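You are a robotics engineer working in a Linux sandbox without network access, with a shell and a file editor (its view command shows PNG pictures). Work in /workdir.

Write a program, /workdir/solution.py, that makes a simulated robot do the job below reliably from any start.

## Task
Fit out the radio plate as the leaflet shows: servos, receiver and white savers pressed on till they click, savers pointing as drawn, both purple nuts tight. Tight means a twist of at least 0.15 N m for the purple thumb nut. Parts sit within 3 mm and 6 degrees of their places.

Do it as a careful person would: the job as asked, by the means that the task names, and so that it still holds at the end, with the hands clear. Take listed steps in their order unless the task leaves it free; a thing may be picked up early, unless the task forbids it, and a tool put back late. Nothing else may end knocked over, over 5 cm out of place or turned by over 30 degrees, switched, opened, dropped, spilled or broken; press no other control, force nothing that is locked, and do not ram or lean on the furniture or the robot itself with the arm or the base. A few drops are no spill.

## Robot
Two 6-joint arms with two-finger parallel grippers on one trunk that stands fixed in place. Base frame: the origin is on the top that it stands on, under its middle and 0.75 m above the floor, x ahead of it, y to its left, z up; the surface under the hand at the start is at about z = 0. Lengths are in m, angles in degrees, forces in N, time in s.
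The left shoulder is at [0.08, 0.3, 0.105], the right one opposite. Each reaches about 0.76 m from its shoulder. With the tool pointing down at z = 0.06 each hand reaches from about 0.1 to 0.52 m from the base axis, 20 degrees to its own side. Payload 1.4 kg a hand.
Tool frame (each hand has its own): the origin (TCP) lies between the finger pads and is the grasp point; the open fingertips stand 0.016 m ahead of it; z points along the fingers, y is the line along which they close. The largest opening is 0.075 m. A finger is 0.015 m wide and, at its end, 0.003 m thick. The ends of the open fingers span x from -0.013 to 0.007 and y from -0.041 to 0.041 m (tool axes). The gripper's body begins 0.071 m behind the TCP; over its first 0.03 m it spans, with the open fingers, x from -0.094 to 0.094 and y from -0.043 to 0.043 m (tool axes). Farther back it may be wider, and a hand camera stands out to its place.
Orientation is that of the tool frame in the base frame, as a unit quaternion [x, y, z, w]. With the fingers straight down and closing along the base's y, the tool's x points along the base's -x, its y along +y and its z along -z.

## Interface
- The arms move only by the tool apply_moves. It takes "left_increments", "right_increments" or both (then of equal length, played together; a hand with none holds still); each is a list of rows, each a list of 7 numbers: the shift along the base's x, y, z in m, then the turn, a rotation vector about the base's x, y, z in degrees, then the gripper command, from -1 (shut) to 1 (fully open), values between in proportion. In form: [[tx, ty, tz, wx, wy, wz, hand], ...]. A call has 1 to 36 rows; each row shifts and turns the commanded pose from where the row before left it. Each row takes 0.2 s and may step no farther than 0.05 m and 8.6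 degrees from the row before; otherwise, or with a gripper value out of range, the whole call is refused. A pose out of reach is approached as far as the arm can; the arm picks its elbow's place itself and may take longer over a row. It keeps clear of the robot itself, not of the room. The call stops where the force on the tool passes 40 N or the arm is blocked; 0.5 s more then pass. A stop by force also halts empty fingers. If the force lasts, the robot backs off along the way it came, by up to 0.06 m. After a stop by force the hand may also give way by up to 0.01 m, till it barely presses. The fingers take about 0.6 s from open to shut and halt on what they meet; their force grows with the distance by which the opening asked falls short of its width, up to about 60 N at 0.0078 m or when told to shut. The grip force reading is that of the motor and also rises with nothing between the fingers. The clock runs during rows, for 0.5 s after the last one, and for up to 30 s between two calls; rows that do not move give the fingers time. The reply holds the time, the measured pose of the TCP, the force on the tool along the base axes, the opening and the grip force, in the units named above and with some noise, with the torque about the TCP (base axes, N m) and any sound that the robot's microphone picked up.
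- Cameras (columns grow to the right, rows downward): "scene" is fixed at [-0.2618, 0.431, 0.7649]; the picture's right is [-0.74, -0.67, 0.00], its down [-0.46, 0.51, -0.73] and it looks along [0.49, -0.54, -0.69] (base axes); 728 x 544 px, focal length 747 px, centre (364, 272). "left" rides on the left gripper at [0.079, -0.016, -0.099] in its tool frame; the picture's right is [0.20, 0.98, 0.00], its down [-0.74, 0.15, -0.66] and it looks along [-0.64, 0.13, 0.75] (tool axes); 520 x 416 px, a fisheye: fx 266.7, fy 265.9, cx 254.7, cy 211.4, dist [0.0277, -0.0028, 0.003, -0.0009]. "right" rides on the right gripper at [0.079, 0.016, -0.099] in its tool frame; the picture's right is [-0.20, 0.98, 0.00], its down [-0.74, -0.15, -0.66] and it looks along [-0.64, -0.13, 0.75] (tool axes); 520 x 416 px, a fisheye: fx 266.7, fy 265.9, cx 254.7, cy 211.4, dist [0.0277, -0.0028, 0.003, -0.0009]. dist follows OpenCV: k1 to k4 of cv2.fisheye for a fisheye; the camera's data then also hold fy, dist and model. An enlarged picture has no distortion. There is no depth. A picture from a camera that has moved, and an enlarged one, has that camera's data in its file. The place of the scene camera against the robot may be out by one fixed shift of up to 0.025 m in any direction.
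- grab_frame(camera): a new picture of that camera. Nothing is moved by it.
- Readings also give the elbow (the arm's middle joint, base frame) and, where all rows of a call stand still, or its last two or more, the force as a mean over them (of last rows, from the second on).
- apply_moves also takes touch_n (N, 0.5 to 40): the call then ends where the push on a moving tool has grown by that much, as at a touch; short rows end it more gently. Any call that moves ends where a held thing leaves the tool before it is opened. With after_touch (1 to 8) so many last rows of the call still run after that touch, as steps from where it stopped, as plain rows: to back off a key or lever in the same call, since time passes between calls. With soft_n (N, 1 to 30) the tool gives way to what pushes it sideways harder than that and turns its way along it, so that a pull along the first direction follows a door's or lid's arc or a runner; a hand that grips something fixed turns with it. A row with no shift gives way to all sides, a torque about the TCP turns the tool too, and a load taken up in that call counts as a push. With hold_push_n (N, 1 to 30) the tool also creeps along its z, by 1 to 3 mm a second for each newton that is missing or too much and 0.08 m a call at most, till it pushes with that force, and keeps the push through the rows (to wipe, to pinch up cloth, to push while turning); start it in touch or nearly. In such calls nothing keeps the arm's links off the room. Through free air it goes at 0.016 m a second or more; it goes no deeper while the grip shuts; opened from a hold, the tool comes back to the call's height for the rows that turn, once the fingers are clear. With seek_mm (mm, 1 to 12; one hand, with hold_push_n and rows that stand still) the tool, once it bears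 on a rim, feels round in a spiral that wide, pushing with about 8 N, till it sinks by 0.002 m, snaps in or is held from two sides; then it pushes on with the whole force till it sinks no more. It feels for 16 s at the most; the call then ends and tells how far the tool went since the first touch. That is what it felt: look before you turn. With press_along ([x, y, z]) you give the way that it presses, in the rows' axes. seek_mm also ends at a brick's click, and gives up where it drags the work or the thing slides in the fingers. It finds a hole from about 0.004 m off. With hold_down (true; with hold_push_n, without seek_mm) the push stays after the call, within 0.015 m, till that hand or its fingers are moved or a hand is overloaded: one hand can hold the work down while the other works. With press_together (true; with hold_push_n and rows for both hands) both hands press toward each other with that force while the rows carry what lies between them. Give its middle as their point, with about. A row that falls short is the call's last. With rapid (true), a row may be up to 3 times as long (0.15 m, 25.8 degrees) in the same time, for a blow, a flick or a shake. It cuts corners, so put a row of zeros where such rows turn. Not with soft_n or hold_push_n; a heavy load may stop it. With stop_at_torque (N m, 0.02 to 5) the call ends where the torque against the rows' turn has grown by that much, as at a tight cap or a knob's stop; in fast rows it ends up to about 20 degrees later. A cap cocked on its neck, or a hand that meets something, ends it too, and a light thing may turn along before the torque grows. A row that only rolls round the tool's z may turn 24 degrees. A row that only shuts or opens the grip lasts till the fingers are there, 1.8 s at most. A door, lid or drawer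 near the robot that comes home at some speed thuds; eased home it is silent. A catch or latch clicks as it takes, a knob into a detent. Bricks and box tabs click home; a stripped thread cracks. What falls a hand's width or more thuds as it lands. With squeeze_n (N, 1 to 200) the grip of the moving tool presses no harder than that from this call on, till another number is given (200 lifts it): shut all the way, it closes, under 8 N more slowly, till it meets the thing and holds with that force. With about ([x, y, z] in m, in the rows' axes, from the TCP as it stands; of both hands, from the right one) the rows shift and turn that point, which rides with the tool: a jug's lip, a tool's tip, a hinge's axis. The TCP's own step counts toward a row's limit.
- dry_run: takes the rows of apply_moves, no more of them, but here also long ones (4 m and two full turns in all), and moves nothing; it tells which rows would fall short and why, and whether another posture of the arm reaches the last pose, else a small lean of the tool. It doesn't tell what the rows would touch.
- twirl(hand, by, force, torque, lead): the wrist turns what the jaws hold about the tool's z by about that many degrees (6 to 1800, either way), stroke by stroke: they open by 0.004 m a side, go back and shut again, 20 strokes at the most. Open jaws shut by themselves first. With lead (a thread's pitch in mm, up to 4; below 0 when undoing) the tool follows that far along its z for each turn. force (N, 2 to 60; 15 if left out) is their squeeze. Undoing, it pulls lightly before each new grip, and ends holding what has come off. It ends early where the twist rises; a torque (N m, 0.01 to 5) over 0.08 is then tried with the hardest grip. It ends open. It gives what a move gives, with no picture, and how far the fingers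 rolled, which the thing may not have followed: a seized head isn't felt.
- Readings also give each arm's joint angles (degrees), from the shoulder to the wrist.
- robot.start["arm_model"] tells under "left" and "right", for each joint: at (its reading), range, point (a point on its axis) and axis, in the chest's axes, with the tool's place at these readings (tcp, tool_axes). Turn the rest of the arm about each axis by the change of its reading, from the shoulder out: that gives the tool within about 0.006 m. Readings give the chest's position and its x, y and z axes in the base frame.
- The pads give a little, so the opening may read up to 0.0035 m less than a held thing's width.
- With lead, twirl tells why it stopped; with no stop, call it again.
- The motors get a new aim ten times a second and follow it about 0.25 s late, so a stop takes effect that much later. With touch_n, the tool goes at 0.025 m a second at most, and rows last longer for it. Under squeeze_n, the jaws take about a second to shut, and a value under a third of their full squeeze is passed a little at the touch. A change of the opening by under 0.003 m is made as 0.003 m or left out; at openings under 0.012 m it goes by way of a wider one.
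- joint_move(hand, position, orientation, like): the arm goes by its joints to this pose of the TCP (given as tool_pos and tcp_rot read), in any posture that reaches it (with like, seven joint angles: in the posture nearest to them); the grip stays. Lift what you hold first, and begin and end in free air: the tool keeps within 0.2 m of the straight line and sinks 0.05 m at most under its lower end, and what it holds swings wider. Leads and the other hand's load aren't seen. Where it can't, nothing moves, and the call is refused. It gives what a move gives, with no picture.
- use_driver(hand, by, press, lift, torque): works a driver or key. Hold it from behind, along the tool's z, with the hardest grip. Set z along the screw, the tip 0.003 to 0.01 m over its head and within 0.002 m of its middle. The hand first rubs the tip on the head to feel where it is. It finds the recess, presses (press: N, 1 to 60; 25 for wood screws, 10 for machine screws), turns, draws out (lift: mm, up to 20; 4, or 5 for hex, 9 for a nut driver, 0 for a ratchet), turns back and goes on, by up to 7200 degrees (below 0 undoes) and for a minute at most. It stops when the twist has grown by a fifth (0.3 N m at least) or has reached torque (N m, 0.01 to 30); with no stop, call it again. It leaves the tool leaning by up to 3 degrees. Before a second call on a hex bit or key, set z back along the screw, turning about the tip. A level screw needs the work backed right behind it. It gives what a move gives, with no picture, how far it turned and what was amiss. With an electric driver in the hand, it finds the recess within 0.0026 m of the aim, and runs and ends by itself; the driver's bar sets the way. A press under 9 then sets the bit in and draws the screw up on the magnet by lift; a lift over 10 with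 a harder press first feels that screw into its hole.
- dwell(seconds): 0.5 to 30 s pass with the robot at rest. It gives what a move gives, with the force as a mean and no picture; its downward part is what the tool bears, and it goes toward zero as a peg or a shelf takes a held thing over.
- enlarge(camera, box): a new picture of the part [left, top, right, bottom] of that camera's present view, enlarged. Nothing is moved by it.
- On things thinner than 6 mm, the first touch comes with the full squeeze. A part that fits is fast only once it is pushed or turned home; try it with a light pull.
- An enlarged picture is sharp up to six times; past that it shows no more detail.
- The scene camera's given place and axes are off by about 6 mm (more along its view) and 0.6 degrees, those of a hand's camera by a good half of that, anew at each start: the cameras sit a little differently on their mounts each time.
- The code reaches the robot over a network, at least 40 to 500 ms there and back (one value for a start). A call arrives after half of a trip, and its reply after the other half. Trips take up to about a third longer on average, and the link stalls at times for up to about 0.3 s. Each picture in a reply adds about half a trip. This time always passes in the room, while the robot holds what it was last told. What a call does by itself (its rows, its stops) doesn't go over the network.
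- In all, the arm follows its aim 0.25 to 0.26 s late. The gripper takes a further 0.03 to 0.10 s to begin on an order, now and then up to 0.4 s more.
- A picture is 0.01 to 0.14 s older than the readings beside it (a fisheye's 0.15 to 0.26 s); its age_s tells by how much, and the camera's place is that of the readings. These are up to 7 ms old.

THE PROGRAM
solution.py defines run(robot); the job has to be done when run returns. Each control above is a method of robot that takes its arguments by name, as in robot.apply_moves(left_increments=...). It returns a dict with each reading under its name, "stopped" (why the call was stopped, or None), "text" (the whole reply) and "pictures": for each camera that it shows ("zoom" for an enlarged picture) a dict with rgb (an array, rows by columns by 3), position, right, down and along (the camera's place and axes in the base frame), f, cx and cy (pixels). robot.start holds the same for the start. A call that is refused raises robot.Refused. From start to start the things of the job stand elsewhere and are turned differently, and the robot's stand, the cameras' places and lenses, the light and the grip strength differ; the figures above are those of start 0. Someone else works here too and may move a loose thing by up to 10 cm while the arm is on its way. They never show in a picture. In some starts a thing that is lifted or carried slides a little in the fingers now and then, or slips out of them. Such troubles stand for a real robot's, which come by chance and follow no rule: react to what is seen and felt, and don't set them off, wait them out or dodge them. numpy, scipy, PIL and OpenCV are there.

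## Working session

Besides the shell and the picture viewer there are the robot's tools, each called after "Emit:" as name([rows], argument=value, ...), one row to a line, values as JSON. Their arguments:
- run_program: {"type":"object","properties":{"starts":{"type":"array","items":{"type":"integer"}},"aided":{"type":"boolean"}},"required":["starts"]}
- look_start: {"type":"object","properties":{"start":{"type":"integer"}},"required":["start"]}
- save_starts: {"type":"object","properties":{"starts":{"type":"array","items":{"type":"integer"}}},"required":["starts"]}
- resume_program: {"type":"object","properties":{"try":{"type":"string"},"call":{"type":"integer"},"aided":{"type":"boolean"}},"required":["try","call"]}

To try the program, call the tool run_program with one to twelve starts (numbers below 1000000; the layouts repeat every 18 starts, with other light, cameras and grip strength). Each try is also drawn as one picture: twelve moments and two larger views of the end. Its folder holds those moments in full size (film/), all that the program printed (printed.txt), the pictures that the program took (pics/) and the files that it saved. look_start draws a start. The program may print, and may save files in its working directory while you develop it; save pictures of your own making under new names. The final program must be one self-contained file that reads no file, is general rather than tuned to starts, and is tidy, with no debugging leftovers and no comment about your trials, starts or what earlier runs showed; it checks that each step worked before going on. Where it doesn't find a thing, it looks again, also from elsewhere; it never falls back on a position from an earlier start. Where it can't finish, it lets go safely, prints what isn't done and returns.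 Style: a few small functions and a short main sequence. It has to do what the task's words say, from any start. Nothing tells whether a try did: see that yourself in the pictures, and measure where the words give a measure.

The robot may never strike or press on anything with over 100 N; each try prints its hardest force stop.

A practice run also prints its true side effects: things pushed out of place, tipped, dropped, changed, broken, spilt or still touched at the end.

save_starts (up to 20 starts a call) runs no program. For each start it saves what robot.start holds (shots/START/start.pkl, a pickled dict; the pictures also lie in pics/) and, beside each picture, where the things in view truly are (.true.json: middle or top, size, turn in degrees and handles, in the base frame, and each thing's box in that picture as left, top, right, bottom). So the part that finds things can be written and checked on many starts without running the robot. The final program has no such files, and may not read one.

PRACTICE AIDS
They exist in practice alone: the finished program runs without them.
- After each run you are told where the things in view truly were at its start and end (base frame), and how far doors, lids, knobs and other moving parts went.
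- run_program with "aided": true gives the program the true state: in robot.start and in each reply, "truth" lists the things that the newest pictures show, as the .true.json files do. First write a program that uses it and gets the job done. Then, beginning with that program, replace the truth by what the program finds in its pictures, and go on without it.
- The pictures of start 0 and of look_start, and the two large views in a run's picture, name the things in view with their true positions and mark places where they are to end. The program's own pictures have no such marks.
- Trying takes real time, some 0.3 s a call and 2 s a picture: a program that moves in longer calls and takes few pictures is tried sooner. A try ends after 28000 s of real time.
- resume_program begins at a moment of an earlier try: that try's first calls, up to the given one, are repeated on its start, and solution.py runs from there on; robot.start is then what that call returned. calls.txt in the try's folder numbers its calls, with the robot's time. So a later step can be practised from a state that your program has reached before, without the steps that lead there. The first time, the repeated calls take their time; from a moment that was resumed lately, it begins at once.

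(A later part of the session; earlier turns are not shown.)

```bash
cd /workdir && cat src/a_geometry* src/b_shapes* src/c_vision*
```

```text
"""Fits out the radio plate: servos, receiver, battery, bar, thumb nuts and servo savers.

Models of the parts are matched to the edges in enlarged pictures. The plate serves to calibrate
the arms, and every part is measured in the fingers, against the plate, before it is put in.
"""
from contextlib import suppress
from copy import copy
from functools import cached_property, lru_cache
from itertools import product

import cv2
import numpy as np
from scipy.linalg import block_diag
from scipy.ndimage import distance_transform_edt, median_filter
from scipy.spatial import ConvexHull
from scipy.spatial.distance import cdist
from scipy.spatial.transform import Rotation

MM, DEG = 0.001, np.pi / 180
X, Y, Z = np.eye(3)


class Setback(Exception):
    """A step did not work out; the part in question is looked for and tried again."""


# ---------------------------------------------------------------- poses

def turn(vector):
    return cv2.Rodrigues(np.asarray(vector, float))[0]


def pose(place=(0, 0, 0), axes=np.eye(3)):
    T = np.eye(4)
    T[:3, :3], T[:3, 3] = axes, place
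    return T


def flat(x, y, yaw=0.0, z=0.0):
    return pose((x, y, z), turn(yaw * Z))


def inv(T):
    return pose(-T[:3, :3].T @ T[:3, 3], T[:3, :3].T)


def put(T, points):
    return np.asarray(points) @ T[:3, :3].T + T[:3, 3]


def gap(A, B):
    """The shift and the turn that take pose A to pose B."""
    return np.r_[B[:3, 3] - A[:3, 3], Rotation.from_matrix(B[:3, :3] @ A[:3, :3].T).as_rotvec()]


def nudge(T, step):
    return pose(T[:3, 3] + step[:3], turn(step[3:]) @ T[:3, :3])


def raised(T, height):
    return pose(T[:3, 3] + height * Z, T[:3, :3])


def turned(T, vector, about):
    return pose(about, turn(vector)) @ pose(-np.asarray(about)) @ T


def norm(vectors):
    return np.linalg.norm(vectors, axis=-1)


def unit(vectors):
    return vectors / (norm(vectors)[..., None] + 1e-12)


def trust(shift_mm, turn_deg):
    """Information matrix of a pose that is known to within these standard deviations."""
    return np.diag(np.r_[np.ones(3) * shift_mm * MM, np.ones(3) * turn_deg * DEG] ** -2.0)


# ---------------------------------------------------------------- kinematics

FOOT = np.array([0.06, 0.3, 0.105])
JOINT_RANGE = np.radians([[-145, 145], [-88, 118], [22, 175], [-88, 88], [2, 178], [-118, 118]])
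SHOULDER, UPPER_ARM, FOREARM, WRIST = 0.02, 0.264, np.array([0.245, 0, 0.06]), 0.074
WRIST_TO_TCP = np.array([-0.044, 0, -0.1663])
DOWN = np.diag([-1.0, 1, -1])


def linkage(foot, q):
    """Pose of the tool, and a point on each joint's axis with that axis."""
    base = turn(q[0] * Z)
    upper = base @ turn(q[1] * Y)
    fore = upper @ turn((q[2] - np.pi / 2) * Y)
    wrist = fore @ turn((q[3] - np.pi / 2) * Y)
    hand = wrist @ turn((np.pi / 2 - q[4]) * X) @ turn(-q[5] * Z)
    points = np.cumsum([foot, SHOULDER * base[:, 0], UPPER_ARM * upper[:, 2], fore @ FOREARM,
                        -WRIST * wrist[:, 2], np.zeros(3)], axis=0)
    axes = np.array([Z, base[:, 1], base[:, 1], base[:, 1], -wrist[:, 0], -hand[:, 2]])
    return pose(points[5] + hand @ WRIST_TO_TCP, hand @ DOWN), points, axes


def tool_at(foot, q):
    return linkage(foot, q)[0]


def jacobian(foot, q):
    T, points, axes = linkage(foot, q)
    return np.vstack([np.cross(axes, T[:3, 3] - points).T, axes.T])


def joints_for(foot, T):
    """Joint angles for a tool pose; out of reach, the elbow comes out straight and so out of range."""
    hand = T[:3, :3] @ DOWN
    centre = T[:3, 3] - hand @ WRIST_TO_TCP - foot
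    swing = np.arctan2(centre[1], centre[0])
    M = turn(-swing * Z) @ hand
    pitch = np.arctan2(M[0, 2], M[2, 2])
    out = np.hypot(centre[0], centre[1]) - SHOULDER + WRIST * np.sin(pitch)
    up = centre[2] + WRIST * np.cos(pitch)
    a, b, d = UPPER_ARM, np.hypot(FOREARM[0], FOREARM[2]), np.hypot(out, up)
    at_shoulder, at_elbow, sideways = np.arccos(np.clip(
        [(a * a + d * d - b * b) / (2 * a * d), (a * a + b * b - d * d) / (2 * a * b), -M[1, 2]], -1, 1))
    shoulder = np.arctan2(out, up) - at_shoulder
    elbow = np.pi - at_elbow + np.arctan2(FOREARM[2], FOREARM[0])
    return np.array([swing, shoulder, elbow, pitch + np.pi - shoulder - elbow, sideways,
                     -np.arctan2(M[1, 0], M[1, 1])])


# ---------------------------------------------------------------- models (sizes in mm)

def rectangle(x, y, half_x, half_y):
    return np.array([x, y]) + np.array([[-1, -1], [1, -1], [1, 1], [-1, 1]]) * [half_x, half_y]


def circle(x, y, radius, count=48, start=0.0, end=None):
    a = np.linspace(start, 2 * np.pi if end is None else end, count, endpoint=end is not None)
    return np.c_[x + radius * np.cos(a), y + radius * np.sin(a)]


class Shape:
    """Convex solids, and points along their edges, each with its direction, its two faces and its rounding."""

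    def __init__(self, spacing):
        self.spacing, self.axes = spacing, np.eye(3)
        self.corners, self.planes, self.edges = [], [], np.zeros((0, 15))

    def line(self, a, b, face, other_face, crease, weight, radius=0.0):
        length = norm(np.subtract(b, a))
        count = max(1, int(np.ceil(length / self.spacing - 0.3)))
        points = np.linspace(a, b, 2 * count + 1)[1::2] @ self.axes.T * MM
        rest = np.r_[(np.array([np.subtract(b, a) / length, face, other_face]) @ self.axes.T).ravel(),
                     crease / (1 + 3 * abs(radius)), weight * min(1, length / count / self.spacing), radius * MM]
        self.edges = np.vstack([self.edges, np.c_[points, np.tile(rest, (count, 1))]])

    def rim(self, outline, z, weight, up=1, out=1, radius=0.0):
        for a, b in zip(outline, np.roll(outline, -1, 0)) if weight else ():
            along = unit(b - a)
            self.line([*a, z], [*b, z], up * Z, [out * along[1], -out * along[0], 0], True, weight, radius)
        return self

    def loft(self, low, high, weight, creases=True, radius=0.0):
        """The solid between two outlines in space, with the edges that join them."""
        faces = unit(np.cross(np.roll(high, -1, 0) - low, high - np.roll(low, -1, 0)))
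        faces *= np.sign(faces[0] @ (low[0] - low.mean(0)))
        for a, b, face, other in zip(low, high, faces, np.roll(faces, 1, 0)):
            self.line(a, b, face, other, creases and face @ other < 0.5, weight, radius)
        every = max(1, len(low) // 16)
        self.corners.append(np.vstack([low[::every], high[::every]]) @ self.axes.T * MM)
        self.planes.append(np.unique(ConvexHull(self.corners[-1]).equations.round(7), axis=0))
        return faces

    def prism(self, outline, bottom, top, weights=(1, 1, 1), radius=0.0):
        """The weights are those of the top, foot and side edges."""
        self.rim(outline, top, weights[0], radius=radius).rim(outline, bottom, weights[1], up=-1, radius=radius)
        self.loft(*(np.c_[outline, np.full(len(outline), z)] for z in (bottom, top)), weights[2], radius=radius)
        return self

    @property
    def hull(self):
        return np.vstack(self.corners)

    @property
    def middle(self):
        return (self.hull.min(0) + self.hull.max(0)) / 2


DECK, STUD_TOP = 42.0, 90.0


def plate_shape():
    shape = Shape(2.5).prism(rectangle(0, 0, 100, 48), 0, 10, (0.5, 0.2, 0.3), 0.5)
    shape.prism(rectangle(0, 0, 96, 43.9), DECK - 2, DECK, (1, 0, 0))
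    for x in (-74, -30):
        shape.rim(rectangle(x, 0, 10.3, 20.35), DECK, 0.5, out=-1)
    for x, half_x, half_y, top in ((14, 16.5, 21.5, 49.5), (66, 18.2, 29.7, 52.5)):
        shape.prism(rectangle(x, 0, half_x, half_y), DECK, top, (1.5, 1.5, 1.5))
    for y in (-35, 35):
        shape.prism(circle(66, y, 2.55, 24), DECK, STUD_TOP, (0, 0, 1))
    return shape


def servo_shape():
    shape = Shape(1.0).prism(rectangle(0, 0, 10, 20), 0.3, 38, radius=0.7)
    for y in (-23, 23):
        shape.prism(rectangle(0, y, 9.5, 4), 26, 28.5, radius=0.6)
    shape.prism(circle(0, -10, 6.6), 38, 40, (0.7, 0, 0.7))
    shape.prism(circle(0, -10, 2.8, 24), 40, 43.8, (2, 1, 2), 0.3)
    return shape.rim(rectangle(0, 10.1, 9.75, 6.15), 38, 1.5)


def receiver_shape():
    shape = Shape(1.0).prism(rectangle(0, 0, 13, 18), 0, 17, radius=1.4)
    return shape.rim(rectangle(0, 11.3, 10, 4.2), 17.2, 2)


def battery_shape():
    shape = Shape(1.2)
    shape.axes = turn(np.pi / 2 * X)
    corners = [circle(x, z, 7.5, 8, k * np.pi / 2, (k + 1) * np.pi / 2)
               for k, (x, z) in enumerate(np.roll(rectangle(0, 14.5, 7, 7), 2, 0))]
    return shape.prism(np.vstack(corners), -26, 26, radius=0.3)


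def bar_shape():
    shape = Shape(1.2).prism(rectangle(0, 0, 9, 44), 0, 8, radius=1.0)
    for y in (-35, 35):
        shape.rim(circle(0, y, 2.85, 24), 8, 3, out=-1).rim(circle(0, y, 2.85, 24), 0, 3, up=-1, out=-1)
    return shape


def nut_shape():
    shape = Shape(0.8).prism(circle(0, 0, 12.45), 4.3, 15, radius=1.2).prism(circle(0, 0, 6.5), 0, 4.3, (0, 1, 1))
    return shape.rim(circle(0, 0, 2.8, 24), 15, 3, out=-1).rim(circle(0, 0, 2.8, 24), 0, 3, up=-1, out=-1)


def saver_shape():
    shape = Shape(0.7).prism(circle(0, 0, 7.55), 0, 11.2, radius=0.2)
    shape.prism(np.vstack([circle(0, -21, 3, 9, np.pi, 2 * np.pi), [[4.5, -5], [-4.5, -5]]]), 0, 3.2, radius=0.3)
    for y in (-13, -17, -21):
        shape.rim(circle(0, y, 0.87, 8), 3.2, 2, out=-1)
    return shape.rim(circle(0, 0, 2.37, 24), 12, 2, out=-1)


FINGERTIP = 16 * MM
FINGER_SECTIONS = ((16, 5.2, -7, 0.1, 2.9), (-10.9, 5.3, -26.8, 0.1, 7.6), (-40, 5.6, -57.5, 3.1, 19.5),
                   (-71, 6, -90, 3.1, 28))  # z, front, back, inner and outer face


def finger_sections(opening, sign):
    return [np.array([[x, sign * (opening / MM / 2 + y), z]
                      for x, y in ((front, inner), (front, outer), (back, outer), (back, inner))])
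            for z, front, back, inner, outer in FINGER_SECTIONS]


def fingers_shape(opening):
    shape = Shape(1.0)
    for sign in (1, -1):
        tip, middle, root, _ = finger_sections(opening, sign)
        faces = shape.loft(tip, middle, 1, creases=False)
        shape.loft(middle, root, 0.7, creases=False)
        for a, b, face in zip(tip, np.roll(tip, -1, 0), faces):
            shape.line(a, b, face, Z, False, 3)
    return shape


PLATE = plate_shape()


# ---------------------------------------------------------------- matching models to pictures

def given_pose(picture):
    u, _, v = np.linalg.svd(np.c_[picture["right"], picture["down"], picture["along"]])
    return pose(picture["position"], u @ v)


class View:
    """A picture with its lens and the camera's pose."""

    def __init__(self, picture, camera_pose):
        self.rgb, self.pose = picture["rgb"], camera_pose
        self.focal = np.array([picture["f"], picture.get("fy", picture["f"])])
        self.centre = np.array([picture["cx"], picture["cy"]])
        self.size = np.array(self.rgb.shape[1::-1])
        self.fisheye = np.r_[picture["dist"][::-1], 1] if picture.get("model") == "fisheye" else None
        self.edge_maps = {}

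    @cached_property
    def tones(self):
        """Lightness, redness and blueness."""
        root = np.sqrt(cv2.GaussianBlur(self.rgb.astype(np.float32), (0, 0), 0.9) + 6)
        red, green, blue, light = *root.transpose(2, 0, 1), root.mean(2)
        return np.dstack([light, 18 * (red - green) / light, 18 * (blue - (red + green) / 2) / light])

    @cached_property
    def colour(self):
        """Hue and strength of colour as a complex number, made up for what bright light washes out."""
        return (self.tones[..., 1] + 1j * self.tones[..., 2]) / (16.4 - self.tones[..., 0].clip(8)) ** 0.42

    @property
    def eye(self):
        return self.pose[:3, 3]

    def pixels(self, points):
        local = (np.asarray(points) - self.eye) @ self.pose[:3, :3]
        if self.fisheye is None:
            return local[..., :2] / np.maximum(local[..., 2:], 1e-6) * self.focal + self.centre
        angle = np.arctan2(norm(local[..., :2]), local[..., 2])[..., None]
        return unit(local[..., :2]) * angle * np.polyval(self.fisheye, angle ** 2) * self.focal + self.centre

    def ray(self, pixel):
        off = (np.asarray(pixel) - self.centre) / self.focal
        if self.fisheye is None:
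            return self.pose[:3, :3] @ unit(np.r_[off, 1])
        angle = norm(off)
        for _ in range(5):
            angle = norm(off) / np.polyval(self.fisheye, angle ** 2)
        return self.pose[:3, :3] @ np.r_[unit(off) * np.sin(angle), np.cos(angle)]

    def on_level(self, pixel, z):
        ray = self.ray(pixel)
        return self.eye + ray / max(ray[2] / (z - self.eye[2]), 0.1)

    def inside(self, pixels):
        return np.all((pixels > 3) & (pixels < self.size - 4), axis=-1)

    def overlooks(self, points):
        """Whether these points on the table are seen steeply enough."""
        return norm((points - self.eye)[..., :2]) < 2 * self.eye[2]

    def sample(self, image, points, outside):
        """The image's values where these points show."""
        pixels = self.pixels(points)
        column, row = np.moveaxis(pixels.round().clip(0, self.size - 1).astype(int), -1, 0)
        return np.where(self.inside(pixels), image[row, column], outside)

    def edge_map(self, scale):
        """For twelve directions, how clearly an edge runs across each, at a coarser scale."""
        if scale not in self.edge_maps:
            small = cv2.resize(cv2.GaussianBlur(self.tones, (0, 0), 0.5 * scale), None, fx=1 / scale, fy=1 / scale,
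                               interpolation=cv2.INTER_AREA)
            gx, gy = cv2.Sobel(small, -1, 1, 0) / 8, cv2.Sobel(small, -1, 0, 1) / 8
            maps = np.array([norm(gx * np.cos(a) + gy * np.sin(a)) for a in np.arange(12) * np.pi / 12], np.float32)
            maps = np.maximum(maps - 0.7 * np.roll(maps, 6, 0), 0)
            self.edge_maps[scale] = maps / (maps + 0.6)
        return self.edge_maps[scale]


def hidden(points, eye, shape):
    """Which points the shape's solids hide from the eye, all in the shape's frame."""
    result = np.zeros(len(points), bool)
    for planes in shape.planes:
        rate = (eye - points) @ planes[:, :3].T + 1e-12
        crossing = -(points @ planes[:, :3].T + planes[:, 3]) / rate
        result |= np.where(rate < 0, crossing, 0).max(1).clip(0) < np.where(rate > 0, crossing, 1).min(1).clip(None, 1)
    return result


def visible_edges(shape, T, view, screens=()):
    """Points on the edges that show: their places, pixels, directions in the picture, and weights."""
    eye, edges = put(inv(T), view.eye), shape.edges
    facing = [((eye - edges[:, :3]) * edges[:, k:k + 3]).sum(1) > 0 for k in (6, 9)]
    outline = facing[0] != facing[1]
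    weights = edges[:, 13] * np.where(outline, 1, 0.5 * (facing[0] & facing[1]) * edges[:, 12])
    edges, outline, weights = edges[weights > 0], outline[weights > 0, None], weights[weights > 0]
    outward = (edges[:, 6:9] + edges[:, 9:12]) / (1 + (edges[:, 6:9] * edges[:, 9:12]).sum(1))[:, None]
    grazing = np.cross(edges[:, 3:6], eye - edges[:, :3])
    bulge = unit(np.where(outline, grazing * np.sign((grazing * outward).sum(1))[:, None], outward))
    points = put(T, edges[:, :3] + edges[:, 14:] * (bulge - outward))
    pixels = view.pixels(points)
    keep = view.inside(pixels) & ~hidden(edges[:, :3] + outward * 0.25 * MM, eye, shape)
    for screen, screen_pose in screens:
        keep &= ~hidden(put(inv(screen_pose), points), put(inv(screen_pose), view.eye), screen)
    along = unit(view.pixels(points + 1e-4 * edges[:, 3:6] @ T[:3, :3].T) - pixels)
    return points[keep], pixels[keep], along[keep], weights[keep]


def nearest_edges(view, pixels, along, spread):
    """How far across each expected edge the picture's edge lies, and how clear that is."""
    reach = int(2.5 * spread) + 3
    steps = np.arange(-reach, reach + 1.0)
    line = pixels[:, None] + steps[:, None] * (along[:, None, ::-1] * [-1, 1])
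    profile = sum(cv2.remap(view.tones, (line + k * along[:, None]).astype(np.float32), None, cv2.INTER_LINEAR,
                            borderMode=cv2.BORDER_REPLICATE) for k in (-1.5, 0, 1.5)) / 3
    slope = norm(profile[:, 2:] - profile[:, :-2]) / 2
    before, here, after = slope[:, :-2], slope[:, 1:-1], slope[:, 2:]
    clear = np.where((here >= before) & (here > after), here ** 2 / (here ** 2 + 0.13), 0)
    offsets = steps[2:-2] + np.clip(0.5 * (before - after) / np.minimum(before - 2 * here + after, -1e-6), -0.5, 0.5)
    best = np.arange(len(pixels)), (clear * np.exp(-0.5 * (steps[2:-2] / spread) ** 2)).argmax(1)
    return offsets[best], clear[best]


class Match:
    """A model's pose, drawn to the edges of pictures from `start`; `prior` tells how well `expected` is known."""

    def __init__(self, sightings, start, prior, expected=None, screens=(), spreads=(7, 4.5, 3, 2, 1.4, 1.2, 1.2)):
        self.pose, self.score, self.support, self.info = start, 0.0, 0.0, prior
        for spread in spreads:
            rows = [self.compare(shape, view, screens, spread) for shape, view in sightings]
            slopes, offsets, clear, weights = (np.concatenate(column) for column in zip(*rows))
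            if weights.sum() < 8:
                self.score = 0.0
                return
            pull, step = prior @ gap(self.pose, start if expected is None else expected), np.zeros(6)
            for _ in range(5):
                w = weights * clear / (1 + ((offsets - slopes @ step) / (0.6 * spread)) ** 2) ** 2 / (1.5 * spread) ** 2
                self.info = slopes.T @ (slopes * w[:, None]) + prior
                step = np.linalg.solve(self.info, slopes.T @ (w * offsets) + pull)
            self.pose, self.support = nudge(self.pose, step), weights.sum()
            self.score = (weights * clear * np.exp(-0.5 * (offsets - slopes @ step) ** 2)).sum() / self.support

    @property
    def merit(self):
        """The score, which counts for less where little of the model is in sight."""
        return self.score * min(1, self.support / 110)

    @property
    def evidence(self):
        """How much more of the model is borne out than would be by chance."""
        return (self.score - 0.3) * self.support

    def compare(self, shape, view, screens, spread):
        points, pixels, along, weights = visible_edges(shape, self.pose, view, screens)
        if not len(points):
            return np.zeros((0, 6)), weights, weights, weights
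        across = along[:, ::-1] * [-1, 1]
        slopes = ((view.pixels(points + 1e-5 * np.eye(3)[:, None]) - pixels) * across).sum(2).T / 1e-5
        offsets, clear = nearest_edges(view, pixels, along, spread)
        return np.c_[slopes, np.cross(points - self.pose[:3, 3], slopes)], offsets, clear, weights


def best_of(matches):
    return max(matches, key=lambda match: match.score)


def swivelled(shape, match, view, prior, screens):
    """The best match among all turns of a matched pose about its own axis."""
    starts = [match.pose @ flat(0, 0, yaw * DEG) for yaw in range(0, 360, 8)]
    return max((Match([(shape, view)], T, prior, None, screens) for T in starts), key=lambda other: other.evidence)


def slide(shape, T, view, reach, scale, screens=()):
    """Slides the model's edges over the picture: the best overlap, and the pixel where its middle then lies."""
    _, pixels, along, weights = visible_edges(shape, T, view, screens)
    middle, maps, r = view.pixels(put(T, shape.middle)), view.edge_map(scale), int(reach / scale) + 1
    if weights.sum() < 8:
        return 0.0, middle
    directions = np.round(np.arctan2(along[:, 0], -along[:, 1]) / np.pi * 12).astype(int) % 12
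    cells, index = np.unique(np.c_[directions, ((pixels + 0.5) / scale).astype(int)], axis=0, return_inverse=True)
    total = np.zeros((2 * r + 1, 2 * r + 1), np.float32)
    for (direction, x, y), weight in zip(cells, np.bincount(index.ravel(), weights)):
        window = maps[direction, max(0, y - r):y + r + 1, max(0, x - r):x + r + 1]
        total[max(0, r - y):, max(0, r - x):][:window.shape[0], :window.shape[1]] += weight * window
    y, x = np.unravel_index(total.argmax(), total.shape)
    return total[y, x] / (weights.sum() + 10), middle + (np.array([x, y]) - r) * scale


def recognise(shape, guesses, view, reach, prior, screens=(), expected=None, finalists=4):
    """The best match among guessed poses, each of which may be off sideways by `reach` metres."""
    pixels_per_metre = view.focal[0] / norm(put(guesses[0], shape.middle) - view.eye)
    scale = int(np.clip(pixels_per_metre * np.ptp(shape.hull, axis=0).max() / 45, 1, 6))
    ranked = []
    for T in guesses:
        overlap, pixel = slide(shape, T, view, reach * pixels_per_metre, scale, screens)
        middle = put(T, shape.middle)
        ranked.append((overlap, pose(view.on_level(pixel, middle[2]) - middle) @ T))
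    ranked.sort(key=lambda entry: -entry[0])
    return best_of(Match([(shape, view)], T, prior, expected, screens) for _, T in ranked[:finalists])


# ---------------------------------------------------------------- telling things by their colour

HUES = {"wood": (-62, 20, 0), "blue": (119, 25, 0.6), "purple": (35, 30, 0.9), "red": (-31, 10, 2.2),
        "orange": (-55, 11, 3.7), "yellow": (-82, 15, 3.3), "green": (-150, 35, 0.5)}  # hue, leeway, least strength


def surroundings(image):
    small = cv2.resize(image.astype(np.float32), None, fx=0.25, fy=0.25, interpolation=cv2.INTER_AREA)
    return cv2.resize(median_filter(small, 13), image.shape[::-1])


def coloured(view, name):
    light, blueness, strength = view.tones[..., 0], view.tones[..., 2], np.abs(view.colour)
    if name == "white":
        return (blueness > 0.55 * surroundings(blueness)) & (light > surroundings(light))
    hue, leeway, least = HUES[name]
    strong = strength > (1.4 * surroundings(strength)).clip(0.7 * least, least)
    return strong & (np.abs(np.angle(view.colour * np.exp(-1j * hue * DEG))) < leeway * DEG)


def wood_in(view, table_points, clear):
    """Those of the clear pixels that are coloured as the table is at these points."""
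    light, colour = view.tones[..., 0], view.colour
    samples = view.sample(colour, table_points, 0)[view.sample(clear & coloured(view, "wood"), table_points, False)]
    if len(samples) < 500:
        return np.zeros(light.shape, bool)
    ratio = colour / np.percentile(np.abs(samples), 60) / np.exp(1j * np.median(np.angle(samples)))
    strongest = 1.45 + (light - 13.5).clip(0) / 2
    return clear & (np.abs(np.angle(ratio)) < 14 * DEG) & (np.abs(ratio) > 0.7) & (np.abs(ratio) < strongest)


def patches(view, wood, colour, shape):
    """Places where a patch of the colour and about the shape's size lies amid wood, the likeliest first."""
    mask = cv2.morphologyEx(coloured(view, colour).astype(np.uint8), cv2.MORPH_CLOSE, np.ones((3, 3)))
    count, labels, stats, middles = cv2.connectedComponentsWithStats(mask)
    area, found = ConvexHull(shape.hull).area / 4, []
    for k in np.flatnonzero(stats[1:, 4] > 12) + 1:
        place = view.on_level(middles[k], 0.01)
        pixels_per_metre = view.focal[0] / norm(place - view.eye)
        size = stats[k, 4] / pixels_per_metre ** 2 / area
        if 0.15 < size < 2 and -0.05 < place[0] < 0.7 and abs(place[1]) < 0.8 and view.overlooks(place):
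            distance = cv2.distanceTransform((labels != k).astype(np.uint8), cv2.DIST_L2, 3) / pixels_per_metre
            amid_wood = wood[(distance > 6 * MM) & (distance < 14 * MM)].mean()
            found += [(amid_wood * min(size, 1 / size), place)] * int(amid_wood > (0.55 if colour == "white" else 0.3))
    return [place for _, place in sorted(found, key=lambda entry: -entry[0])]
```

```bash
cd /workdir && cat src/d_arm* src/e_room*
```

```text
# ---------------------------------------------------------------- cameras and arms

FULL_OPENING = 0.075
JOINT_PLAY = np.radians([[-0.42, -1.4, -1.25, -0.6, -0.65, -0.58], [0.42, 0.95, 0.55, 0.95, 0.75, 0.6]])
GIVE = np.array([2.5, 8, 6, 4, 4, 4])
EASING = (1, 1, 0.8, 0.6, 0.4, 0.3, 0.2, 0.1, 0.05, 0, 0)
STIFFNESS = np.array([80, 80, 80, 18, 15, 10])  # N m for each radian


def between(a, b):
    """Evenly spaced joint angles from a (left out) to b."""
    return list(np.linspace(a, b, int(np.abs((b - a) / np.radians([4, 4, 4, 5, 5, 7])).max()) + 2)[1:])


class Camera:
    """Its place is `mount` from where it is carried; `screens` are things that hide some of its view.

    What it sees from afar may seem out of place by `leeway`."""
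    tool, screens, leeway = np.eye(4), [], 0.025

    def __init__(self, robot, name):
        self.robot, self.name, self.lens = robot, name, robot.start["pictures"][name]
        self.mount = given_pose(self.lens)

    def picture(self):
        return View(self.robot.grab_frame(camera=self.name)["pictures"][self.name], self.tool @ self.mount)

    def clear_pixels(self, view):
        return np.ones(view.rgb.shape[:2], bool)

    def zoom(self, points, margin):
        """An enlarged picture of these points and `margin` metres around them."""
        whole = View(self.lens, self.tool @ self.mount)
        pixels = whole.pixels(points).clip(0, whole.size - 1)
        half = np.ptp(pixels, axis=0).max() / 2 + margin * whole.focal[0] / norm(np.mean(points, axis=0) - whole.eye)
        half = np.clip(half, 42, whole.size[1] / 2 - 1)
        middle = ((pixels.min(0) + pixels.max(0)) / 2).clip(half, whole.size - 1 - half)
        reply = self.robot.enlarge(camera=self.name, box=[int(v) for v in (*middle - half, *middle + half)])
        return View(reply["pictures"]["zoom"], whole.pose)


class Arm(Camera):
    """Works in true poses: the offsets of its foot and joints are allowed for, and so is their friction."""
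    leeway = 0.045

    def __init__(self, robot, side):
        super().__init__(robot, side)
        self.reply, self.outward = robot.start, 1 if side == "left" else -1
        self.foot = self.given_foot = FOOT * [1, self.outward, 1]
        self.offsets, self.joint_play, self.opening, self.clicks = np.zeros(6), JOINT_PLAY.copy(), FULL_OPENING, 0
        self.aim = self.read_pose = self.pose_in(robot.start)
        self.mount = inv(self.read_pose) @ self.mount
        self.parked, self.calibrated, self.carry = True, False, None

    def pose_in(self, reply):
        return pose(reply[self.name + "_tool_pos"], Rotation.from_quat(reply[self.name + "_tcp_rot"]).as_matrix())

    def call(self, control, **arguments):
        self.reply = getattr(self.robot, control)(**arguments)
        heard = " ".join(line for line in self.reply["text"].splitlines() if line.startswith("heard"))
        self.clicks += heard.count("snap") - heard.count("pop")
        self.read_pose = self.pose_in(self.reply)
        return self.reply

    @property
    def joints(self):
        return joints_for(self.given_foot, self.read_pose) + self.offsets

    @property
    def command(self):
        return joints_for(self.given_foot, self.aim) + self.offsets

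    @property
    def tool(self):
        return tool_at(self.foot, self.joints)

    @property
    def width(self):
        return self.reply[self.name + "_width"]

    @property
    def screens(self):
        return [(fingers_shape(self.width), self.tool)]

    def clear_pixels(self, view):
        """The pixels that the hand does not cover."""
        covered = np.zeros(view.rgb.shape[:2], np.uint8)
        covered[int(0.75 * len(covered)):] = 1
        for finger in np.split(hand_points(self.width)[len(HAND_BODY):], 2):
            cv2.fillConvexPoly(covered, cv2.convexHull(np.int32(view.pixels(put(self.tool, finger)))), 1)
        return cv2.dilate(covered, np.ones((7, 7))) == 0

    def first_doubt(self):
        """Covariance of the joints' and the foot's offsets: at the start the tool is about where it is read."""
        causes = np.block([[3 * DEG * np.eye(6), np.zeros((6, 3))],
                           [-3 * DEG * jacobian(self.foot, self.joints)[:3], 5 * MM * np.eye(3)]])
        return causes @ causes.T

    def reaches(self, T, margin=4 * DEG):
        """Joint angles for a tool pose, or None."""
        q = joints_for(self.foot, T)
        read = q - self.offsets
        return q if np.all((read > JOINT_RANGE[:, 0] + margin) & (read < JOINT_RANGE[:, 1] - margin)) else None

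    def play(self, rows, **options):
        """Plays rows of steps; tells whether all of them ran."""
        grip = 2 * self.opening / FULL_OPENING - 1
        reply = self.call("apply_moves", **{self.name + "_increments": [[*row, grip] for row in rows]}, **options)
        complete = not reply["stopped"] and "out of reach" not in reply["text"]
        if not complete:
            self.relax()
        return complete

    def relax(self):
        """Makes the pose that the arm is in its command, after the robot has changed that by itself."""
        self.aim = self.read_pose
        with suppress(self.robot.Refused):
            self.call("joint_move", hand=self.name, position=list(self.aim[:3, 3]),
                      orientation=list(Rotation.from_matrix(self.aim[:3, :3]).as_quat()),
                      like=list(self.reply[self.name + "_joint angles"]))

    def send(self, commands, **options):
        """Plays joint commands; tells whether all of them ran."""
        rows = []
        for q in commands:
            step = gap(self.aim, tool_at(self.given_foot, np.clip(q - self.offsets, *(JOINT_RANGE + [DEG, -DEG]).T)))
            count = int(max(norm(step[:3]) / 0.045, norm(step[3:]) / (8 * DEG))) + 1
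            rows += [np.r_[step[:3], step[3:] / DEG] / count] * count
            self.aim = nudge(self.aim, step)
        return all(self.play(rows[first:first + 36], **options) for first in range(0, len(rows), 36))

    def follow(self, path, **options):
        """Moves through true joint angles. A joint first gives a little, then slips, so its command leads it."""
        q = self.joints
        lead = self.command - q
        low, high = np.minimum(self.joint_play[0], lead), np.maximum(self.joint_play[1], lead)
        commands = []
        for step in np.diff([q, *path], axis=0):
            if np.abs(step).max() > DEG:
                low, high = self.joint_play
            q, lead = q + step, np.clip(lead + GIVE * step, low, high)
            commands.append(q + lead)
        return self.send(commands + commands[-1:] * 3, **options)

    def glide(self, T, pace=6 * MM):
        """Moves the tool in a straight line."""
        start = self.tool
        step = gap(start, T)
        count = int(max(norm(step[:3]) / pace, norm(step[3:]) / (3 * DEG))) + 1
        return self.follow([joints_for(self.foot, nudge(start, step * (k + 1) / count)) for k in range(count)])

    def land(self, T, tolerance, tries=6):
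        """Comes down on T with a short run-up of every joint, learning their play, till it is near enough sideways."""
        q = joints_for(self.foot, T)
        run_up = np.linalg.solve(jacobian(self.foot, q), [0, 0, -10 * MM, 0, 0, 0])
        run_up[[0, 1, 4, 5]] = np.maximum(run_up[[0, 1, 4, 5]], 0) + DEG
        way = (run_up > 0).astype(int), np.arange(6)
        for attempt in range(tries):
            back = run_up + np.sign(run_up) * np.ptp(JOINT_PLAY, axis=0)
            if not self.send([q + self.joint_play[way] - back * share for share in EASING]):
                raise Setback("a move was cut short")
            if norm(gap(self.tool, T)[:3]) > 0.02:
                break
            self.joint_play[way] += 0.6 * np.clip(q - self.joints, -0.6 * DEG, 0.6 * DEG)
            self.joint_play = self.joint_play.clip(JOINT_PLAY - 0.8 * DEG, JOINT_PLAY + 0.8 * DEG)
            if norm(gap(self.tool, T)[:3] * [1, 1, 0.35]) < tolerance * (1 + 0.12 * attempt):
                return
        if norm(gap(self.tool, T)[:3] * [1, 1, 0.5]) > 5 * MM:
            raise Setback("something is in the way")

    def lower(self, T):
        """Glides down to T or till it bears on something, making up for the height that the joints miss."""
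        goal = T
        for _ in range(3):
            self.glide(goal, 3 * MM)
            missed = T[2, 3] - self.tool[2, 3]
            say('lower', missed / MM)
            if missed < -9 * MM:
                raise Setback("something is in the way")
            if self.reply[self.name + "_contact_force"][2] > 7:
                return self.relax()
            if abs(missed) < 2.5 * MM:
                return
            goal = raised(goal, 0.6 * np.clip(missed, -6 * MM, 6 * MM))

    def back_off(self):
        """Lifts the hand; where the robot itself is over it, it slants toward its own side and ahead."""
        for ahead, out in ((0, 0), (0, 0.03), (0.02, 0.03), (0.03, 0)):
            if self.glide(pose((ahead, out * self.outward, 0.03)) @ self.tool):
                return

    def press(self, force):
        """Pushes straight down for a moment: each joint is led by as much as its share of the force bends it."""
        rest, lead = self.command, -jacobian(self.foot, self.joints)[2] * force / STIFFNESS
        self.send([rest + lead * share for share in (0.25, 0.5, 0.75, 1, 1, 1, 1, 1, 0.6, 0.3, 0, 0)])

    def grip(self, opening):
        self.opening = min(opening, FULL_OPENING)
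        self.play(np.zeros((3, 6)))

    def find_mount(self):
        """Finds how the camera sits on the hand from the outline of the fingers."""
        sightings = []
        for opening in (0.015, 0.042, FULL_OPENING):
            self.grip(opening)
            shape = fingers_shape(self.width)
            view = self.zoom(put(self.tool, shape.hull[shape.hull[:, 2] > -0.02]), 8 * MM)
            view.pose = self.mount
            sightings.append((shape, view))
        shape, view = sightings[0]
        guesses = [pose(self.mount[:3, 2] * depth * MM) for depth in (-10, -5, 0, 5, 10)]
        starts = [recognise(shape, [T], view, 10 * MM, trust(4, 0.3)).pose for T in guesses]
        self.mount = inv(best_of(Match(sightings, T, trust(4, 0.3), np.eye(4)) for T in starts).pose) @ self.mount


# ---------------------------------------------------------------- keeping clear of things

CELL, GRID_START, GRID_SIZE = 2 * MM, np.array([-0.3, -0.9]), np.array([560, 850])
GRID = np.dstack([*np.meshgrid(*(GRID_START[k] + CELL * np.arange(GRID_SIZE[k]) for k in (0, 1)), indexing="ij"),
                  np.zeros(GRID_SIZE)])
TRUNK = Shape(1e3).prism(circle(0, 0, 50, 16), 0, 110).prism(circle(0, 0, 32, 16), 0, 800)
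PEDESTAL = Shape(1e3).prism(circle(0, 0, 40, 16), -105, 45)
HAND_BODY = MM * np.array([*product(np.linspace(-94, 6, 6), np.linspace(-45, 45, 5), [-71]),
                           *product((78, 100), (-30, 0, 30), (-94, -120)),
                           *((x, y, z) for x, y in circle(-44, 0, 40, 8) for z in (-120, -190))])

HOUSING = np.c_[circle(0, 0, 0.045, 8), np.full(8, -0.025)]
FOREARM_TO_TRUNK = 0.052
HEADROOM = 0.06  # sideways moves stay this far above the table, since small things may be missing from the map
PARKED = np.radians([0, -12, 50, 75, 90, 0])


def cells(points):
    return tuple(((points[:, :2] - GRID_START) / CELL).round().astype(int).clip(0, GRID_SIZE - 1).T)


def disc(radius):
    return cv2.getStructuringElement(cv2.MORPH_ELLIPSE, (2 * round(radius / CELL) + 1,) * 2)


def height_map(things):
    heights = np.zeros(GRID_SIZE, np.float32)
    for top, corners in sorted(((put(T, c)[:, 2].max(), put(T, c)) for shape, T in things for c in shape.corners),
                               key=lambda entry: entry[0]):
        cv2.fillConvexPoly(heights, cv2.convexHull(np.int32(cells(corners)[::-1]).T.copy()), float(top))
    return heights


@lru_cache
def hand_points(opening):
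    points = [HAND_BODY]
    for sections in (finger_sections(opening, sign) for sign in (1, -1)):
        points += [np.linspace(a, b, 6).reshape(-1, 3) * MM for a, b in zip(sections, sections[1:])]
    return np.vstack(points)


SHELL = np.vstack([hand_points(FULL_OPENING)[len(HAND_BODY):],
                   MM * np.array([*product((-83, -44, -5), (-62, 0, 62), [-71])])])


def spheres_round(q):
    """Spheres that hold the left arm in a posture."""
    T, joints, _ = linkage(FOOT, q)
    stops = np.c_[[*joints[1:5], *put(T, [[0, 0, -0.1], [-0.01, 0, -0.02]])], [0.045, 0.05, 0.06, 0.06, 0.11, 0.06]]
    return np.vstack([np.linspace(a, b, 6) for a, b in zip(stops, stops[1:])])


PARKED_ARM = spheres_round(PARKED)


def core_of(joints):
    """Points through an arm's foot and upper arm."""
    return np.array([joints[0] - 0.06 * Z, *np.linspace(joints[1], joints[2], 9)])


PARKED_CORE, CORE_RADII = core_of(linkage(FOOT, PARKED)[1]), np.array([0.047, 0.049, *[0.04] * 8])


def room_from_robot(arm, q):
    """How far the hand is from both feet and upper arms by the readings; near zero the robot holds it back."""
    T, joints, _ = linkage(arm.given_foot, q - arm.offsets)
    cores = put(inv(T), [*core_of(joints), *PARKED_CORE * [1, -arm.outward, 1]])
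    to_camera = norm(cores - [0.084, -0.024 * arm.outward, -0.109]) - 0.016
    return (np.minimum(cdist(SHELL, cores).min(0), to_camera) - np.r_[CORE_RADII, CORE_RADII + 0.018]).min()


class Obstacles:
    """Known things as a height map. What is not seen to be bare table counts as a heap that may be there."""

    def __init__(self, things, bare):
        self.known = height_map(things)
        self.solid = np.where(self.known > 0, self.known, -0.008)
        self.widened = cv2.dilate(self.known, disc(12 * MM))
        depth = distance_transform_edt(~bare, sampling=(0.3 * CELL, CELL))
        self.unseen = np.where(depth > 0, 0.03 + depth + depth ** 2 / 0.01, 0)
        self.unseen_widened = np.maximum(self.unseen, 0.055 * cv2.dilate(np.uint8(~bare), disc(12 * MM)))
        self.room = distance_transform_edt(bare & (self.known == 0), sampling=CELL)

    def risk(self, arm, q, points):
        """How deep the arm, with these points in the tool's frame, is in known things, and how risky it stands.

        Behind the fingertips the points are sparse, so things are widened there lest a stud slip between them."""
        T, joints, axes = linkage(arm.foot, q)
        points = put(T, points)
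        room = cdist(points, np.linspace(joints[1], joints[2], 14)).min() - 0.031
        if room < 0.09 or T[1, 3] * arm.outward < -0.05:
            room = min(room, room_from_robot(arm, q))
        room = min(room, norm(np.linspace(joints[2], joints[3], 12)[:, :2]).min() - FOREARM_TO_TRUNK)
        points = np.vstack([points, *(HOUSING + at for at in (joints[2], joints[3], joints[4] - 0.07 * axes[4]))])
        room = min(room, (cdist(points * [1, -arm.outward, 1], PARKED_ARM[:, :3]) - PARKED_ARM[:, 3]).min())
        at, height = cells(points), points[:, 2]
        behind, ahead = (points - T[:3, 3]) @ T[:3, 2] < -0.03, cells(np.maximum(points, [0.14, -9, -9]))
        tops = np.where(behind, self.widened[at], self.solid[at])
        unseen = np.where(behind, self.unseen_widened[ahead], self.unseen[ahead])
        return (max((tops - height).max(), 0.005 - room),
                (self.widened[at] + 0.012 - height).clip(0).sum() / 0.2 + (unseen - height).clip(0, 0.15).sum() / 0.025
                + max(0, 0.025 - room) / 0.005)


def lifted(arm, q, height):
    """Joint angles that bring the tool up to a height, leaning it outward as far as that takes."""
    T = tool_at(arm.foot, q)
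    T = raised(T, max(0, height - T[2, 3]))
    for lean, pull in product(range(0, 50, 5), (0, 0.02, 0.05)):
        swing = turn(q[0] * Z)
        higher = arm.reaches(pose(T[:3, 3] - pull * swing[:, 0], turn(-lean * DEG * swing[:, 1]) @ T[:3, :3]))
        if higher is not None:
            return higher
    return q


def route(arm, goal, obstacles, points):
    """The least risky of a few ways to the goal: direct, lifted, and by way of a posture over the work."""
    start, ways = arm.joints, []
    for height in (0, 0.085, 0.105, 0.13, 0.17, 0.22):
        first, last = lifted(arm, start, height), lifted(arm, goal, height)
        ways.append([first, last])
        for swing in ((first[0] + last[0]) / 2, -0.5 * arm.outward):
            hub = np.r_[swing, 0, 85 * DEG, 70 * DEG, 90 * DEG]
            ways.append([first, np.r_[hub, first[5]], np.r_[hub, last[5]], last])
            ways.append([first, np.r_[hub, (first[5] + last[5]) / 2], last])

    def path(way):
        stops = [start, *way, goal]
        return [q for a, b in zip(stops, stops[1:]) if np.abs(a - b).max() > 0.1 * DEG for q in [*between(a, b), b]]

    def cost(steps):
        depth, risk = np.array([obstacles.risk(arm, q, points) for q in steps]).T
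        track = np.array([put(tool_at(arm.foot, q), points) for q in [start, *steps]])
        swept = ((HEADROOM - track[1:, :, 2]).clip(0) * norm(np.diff(track[..., :2], axis=0))).max(1)
        return (depth.clip(0) / MM + risk + swept / 1e-3 + 0.02).sum()

    return min((path(way) or [goal] for way in ways), key=cost)
```

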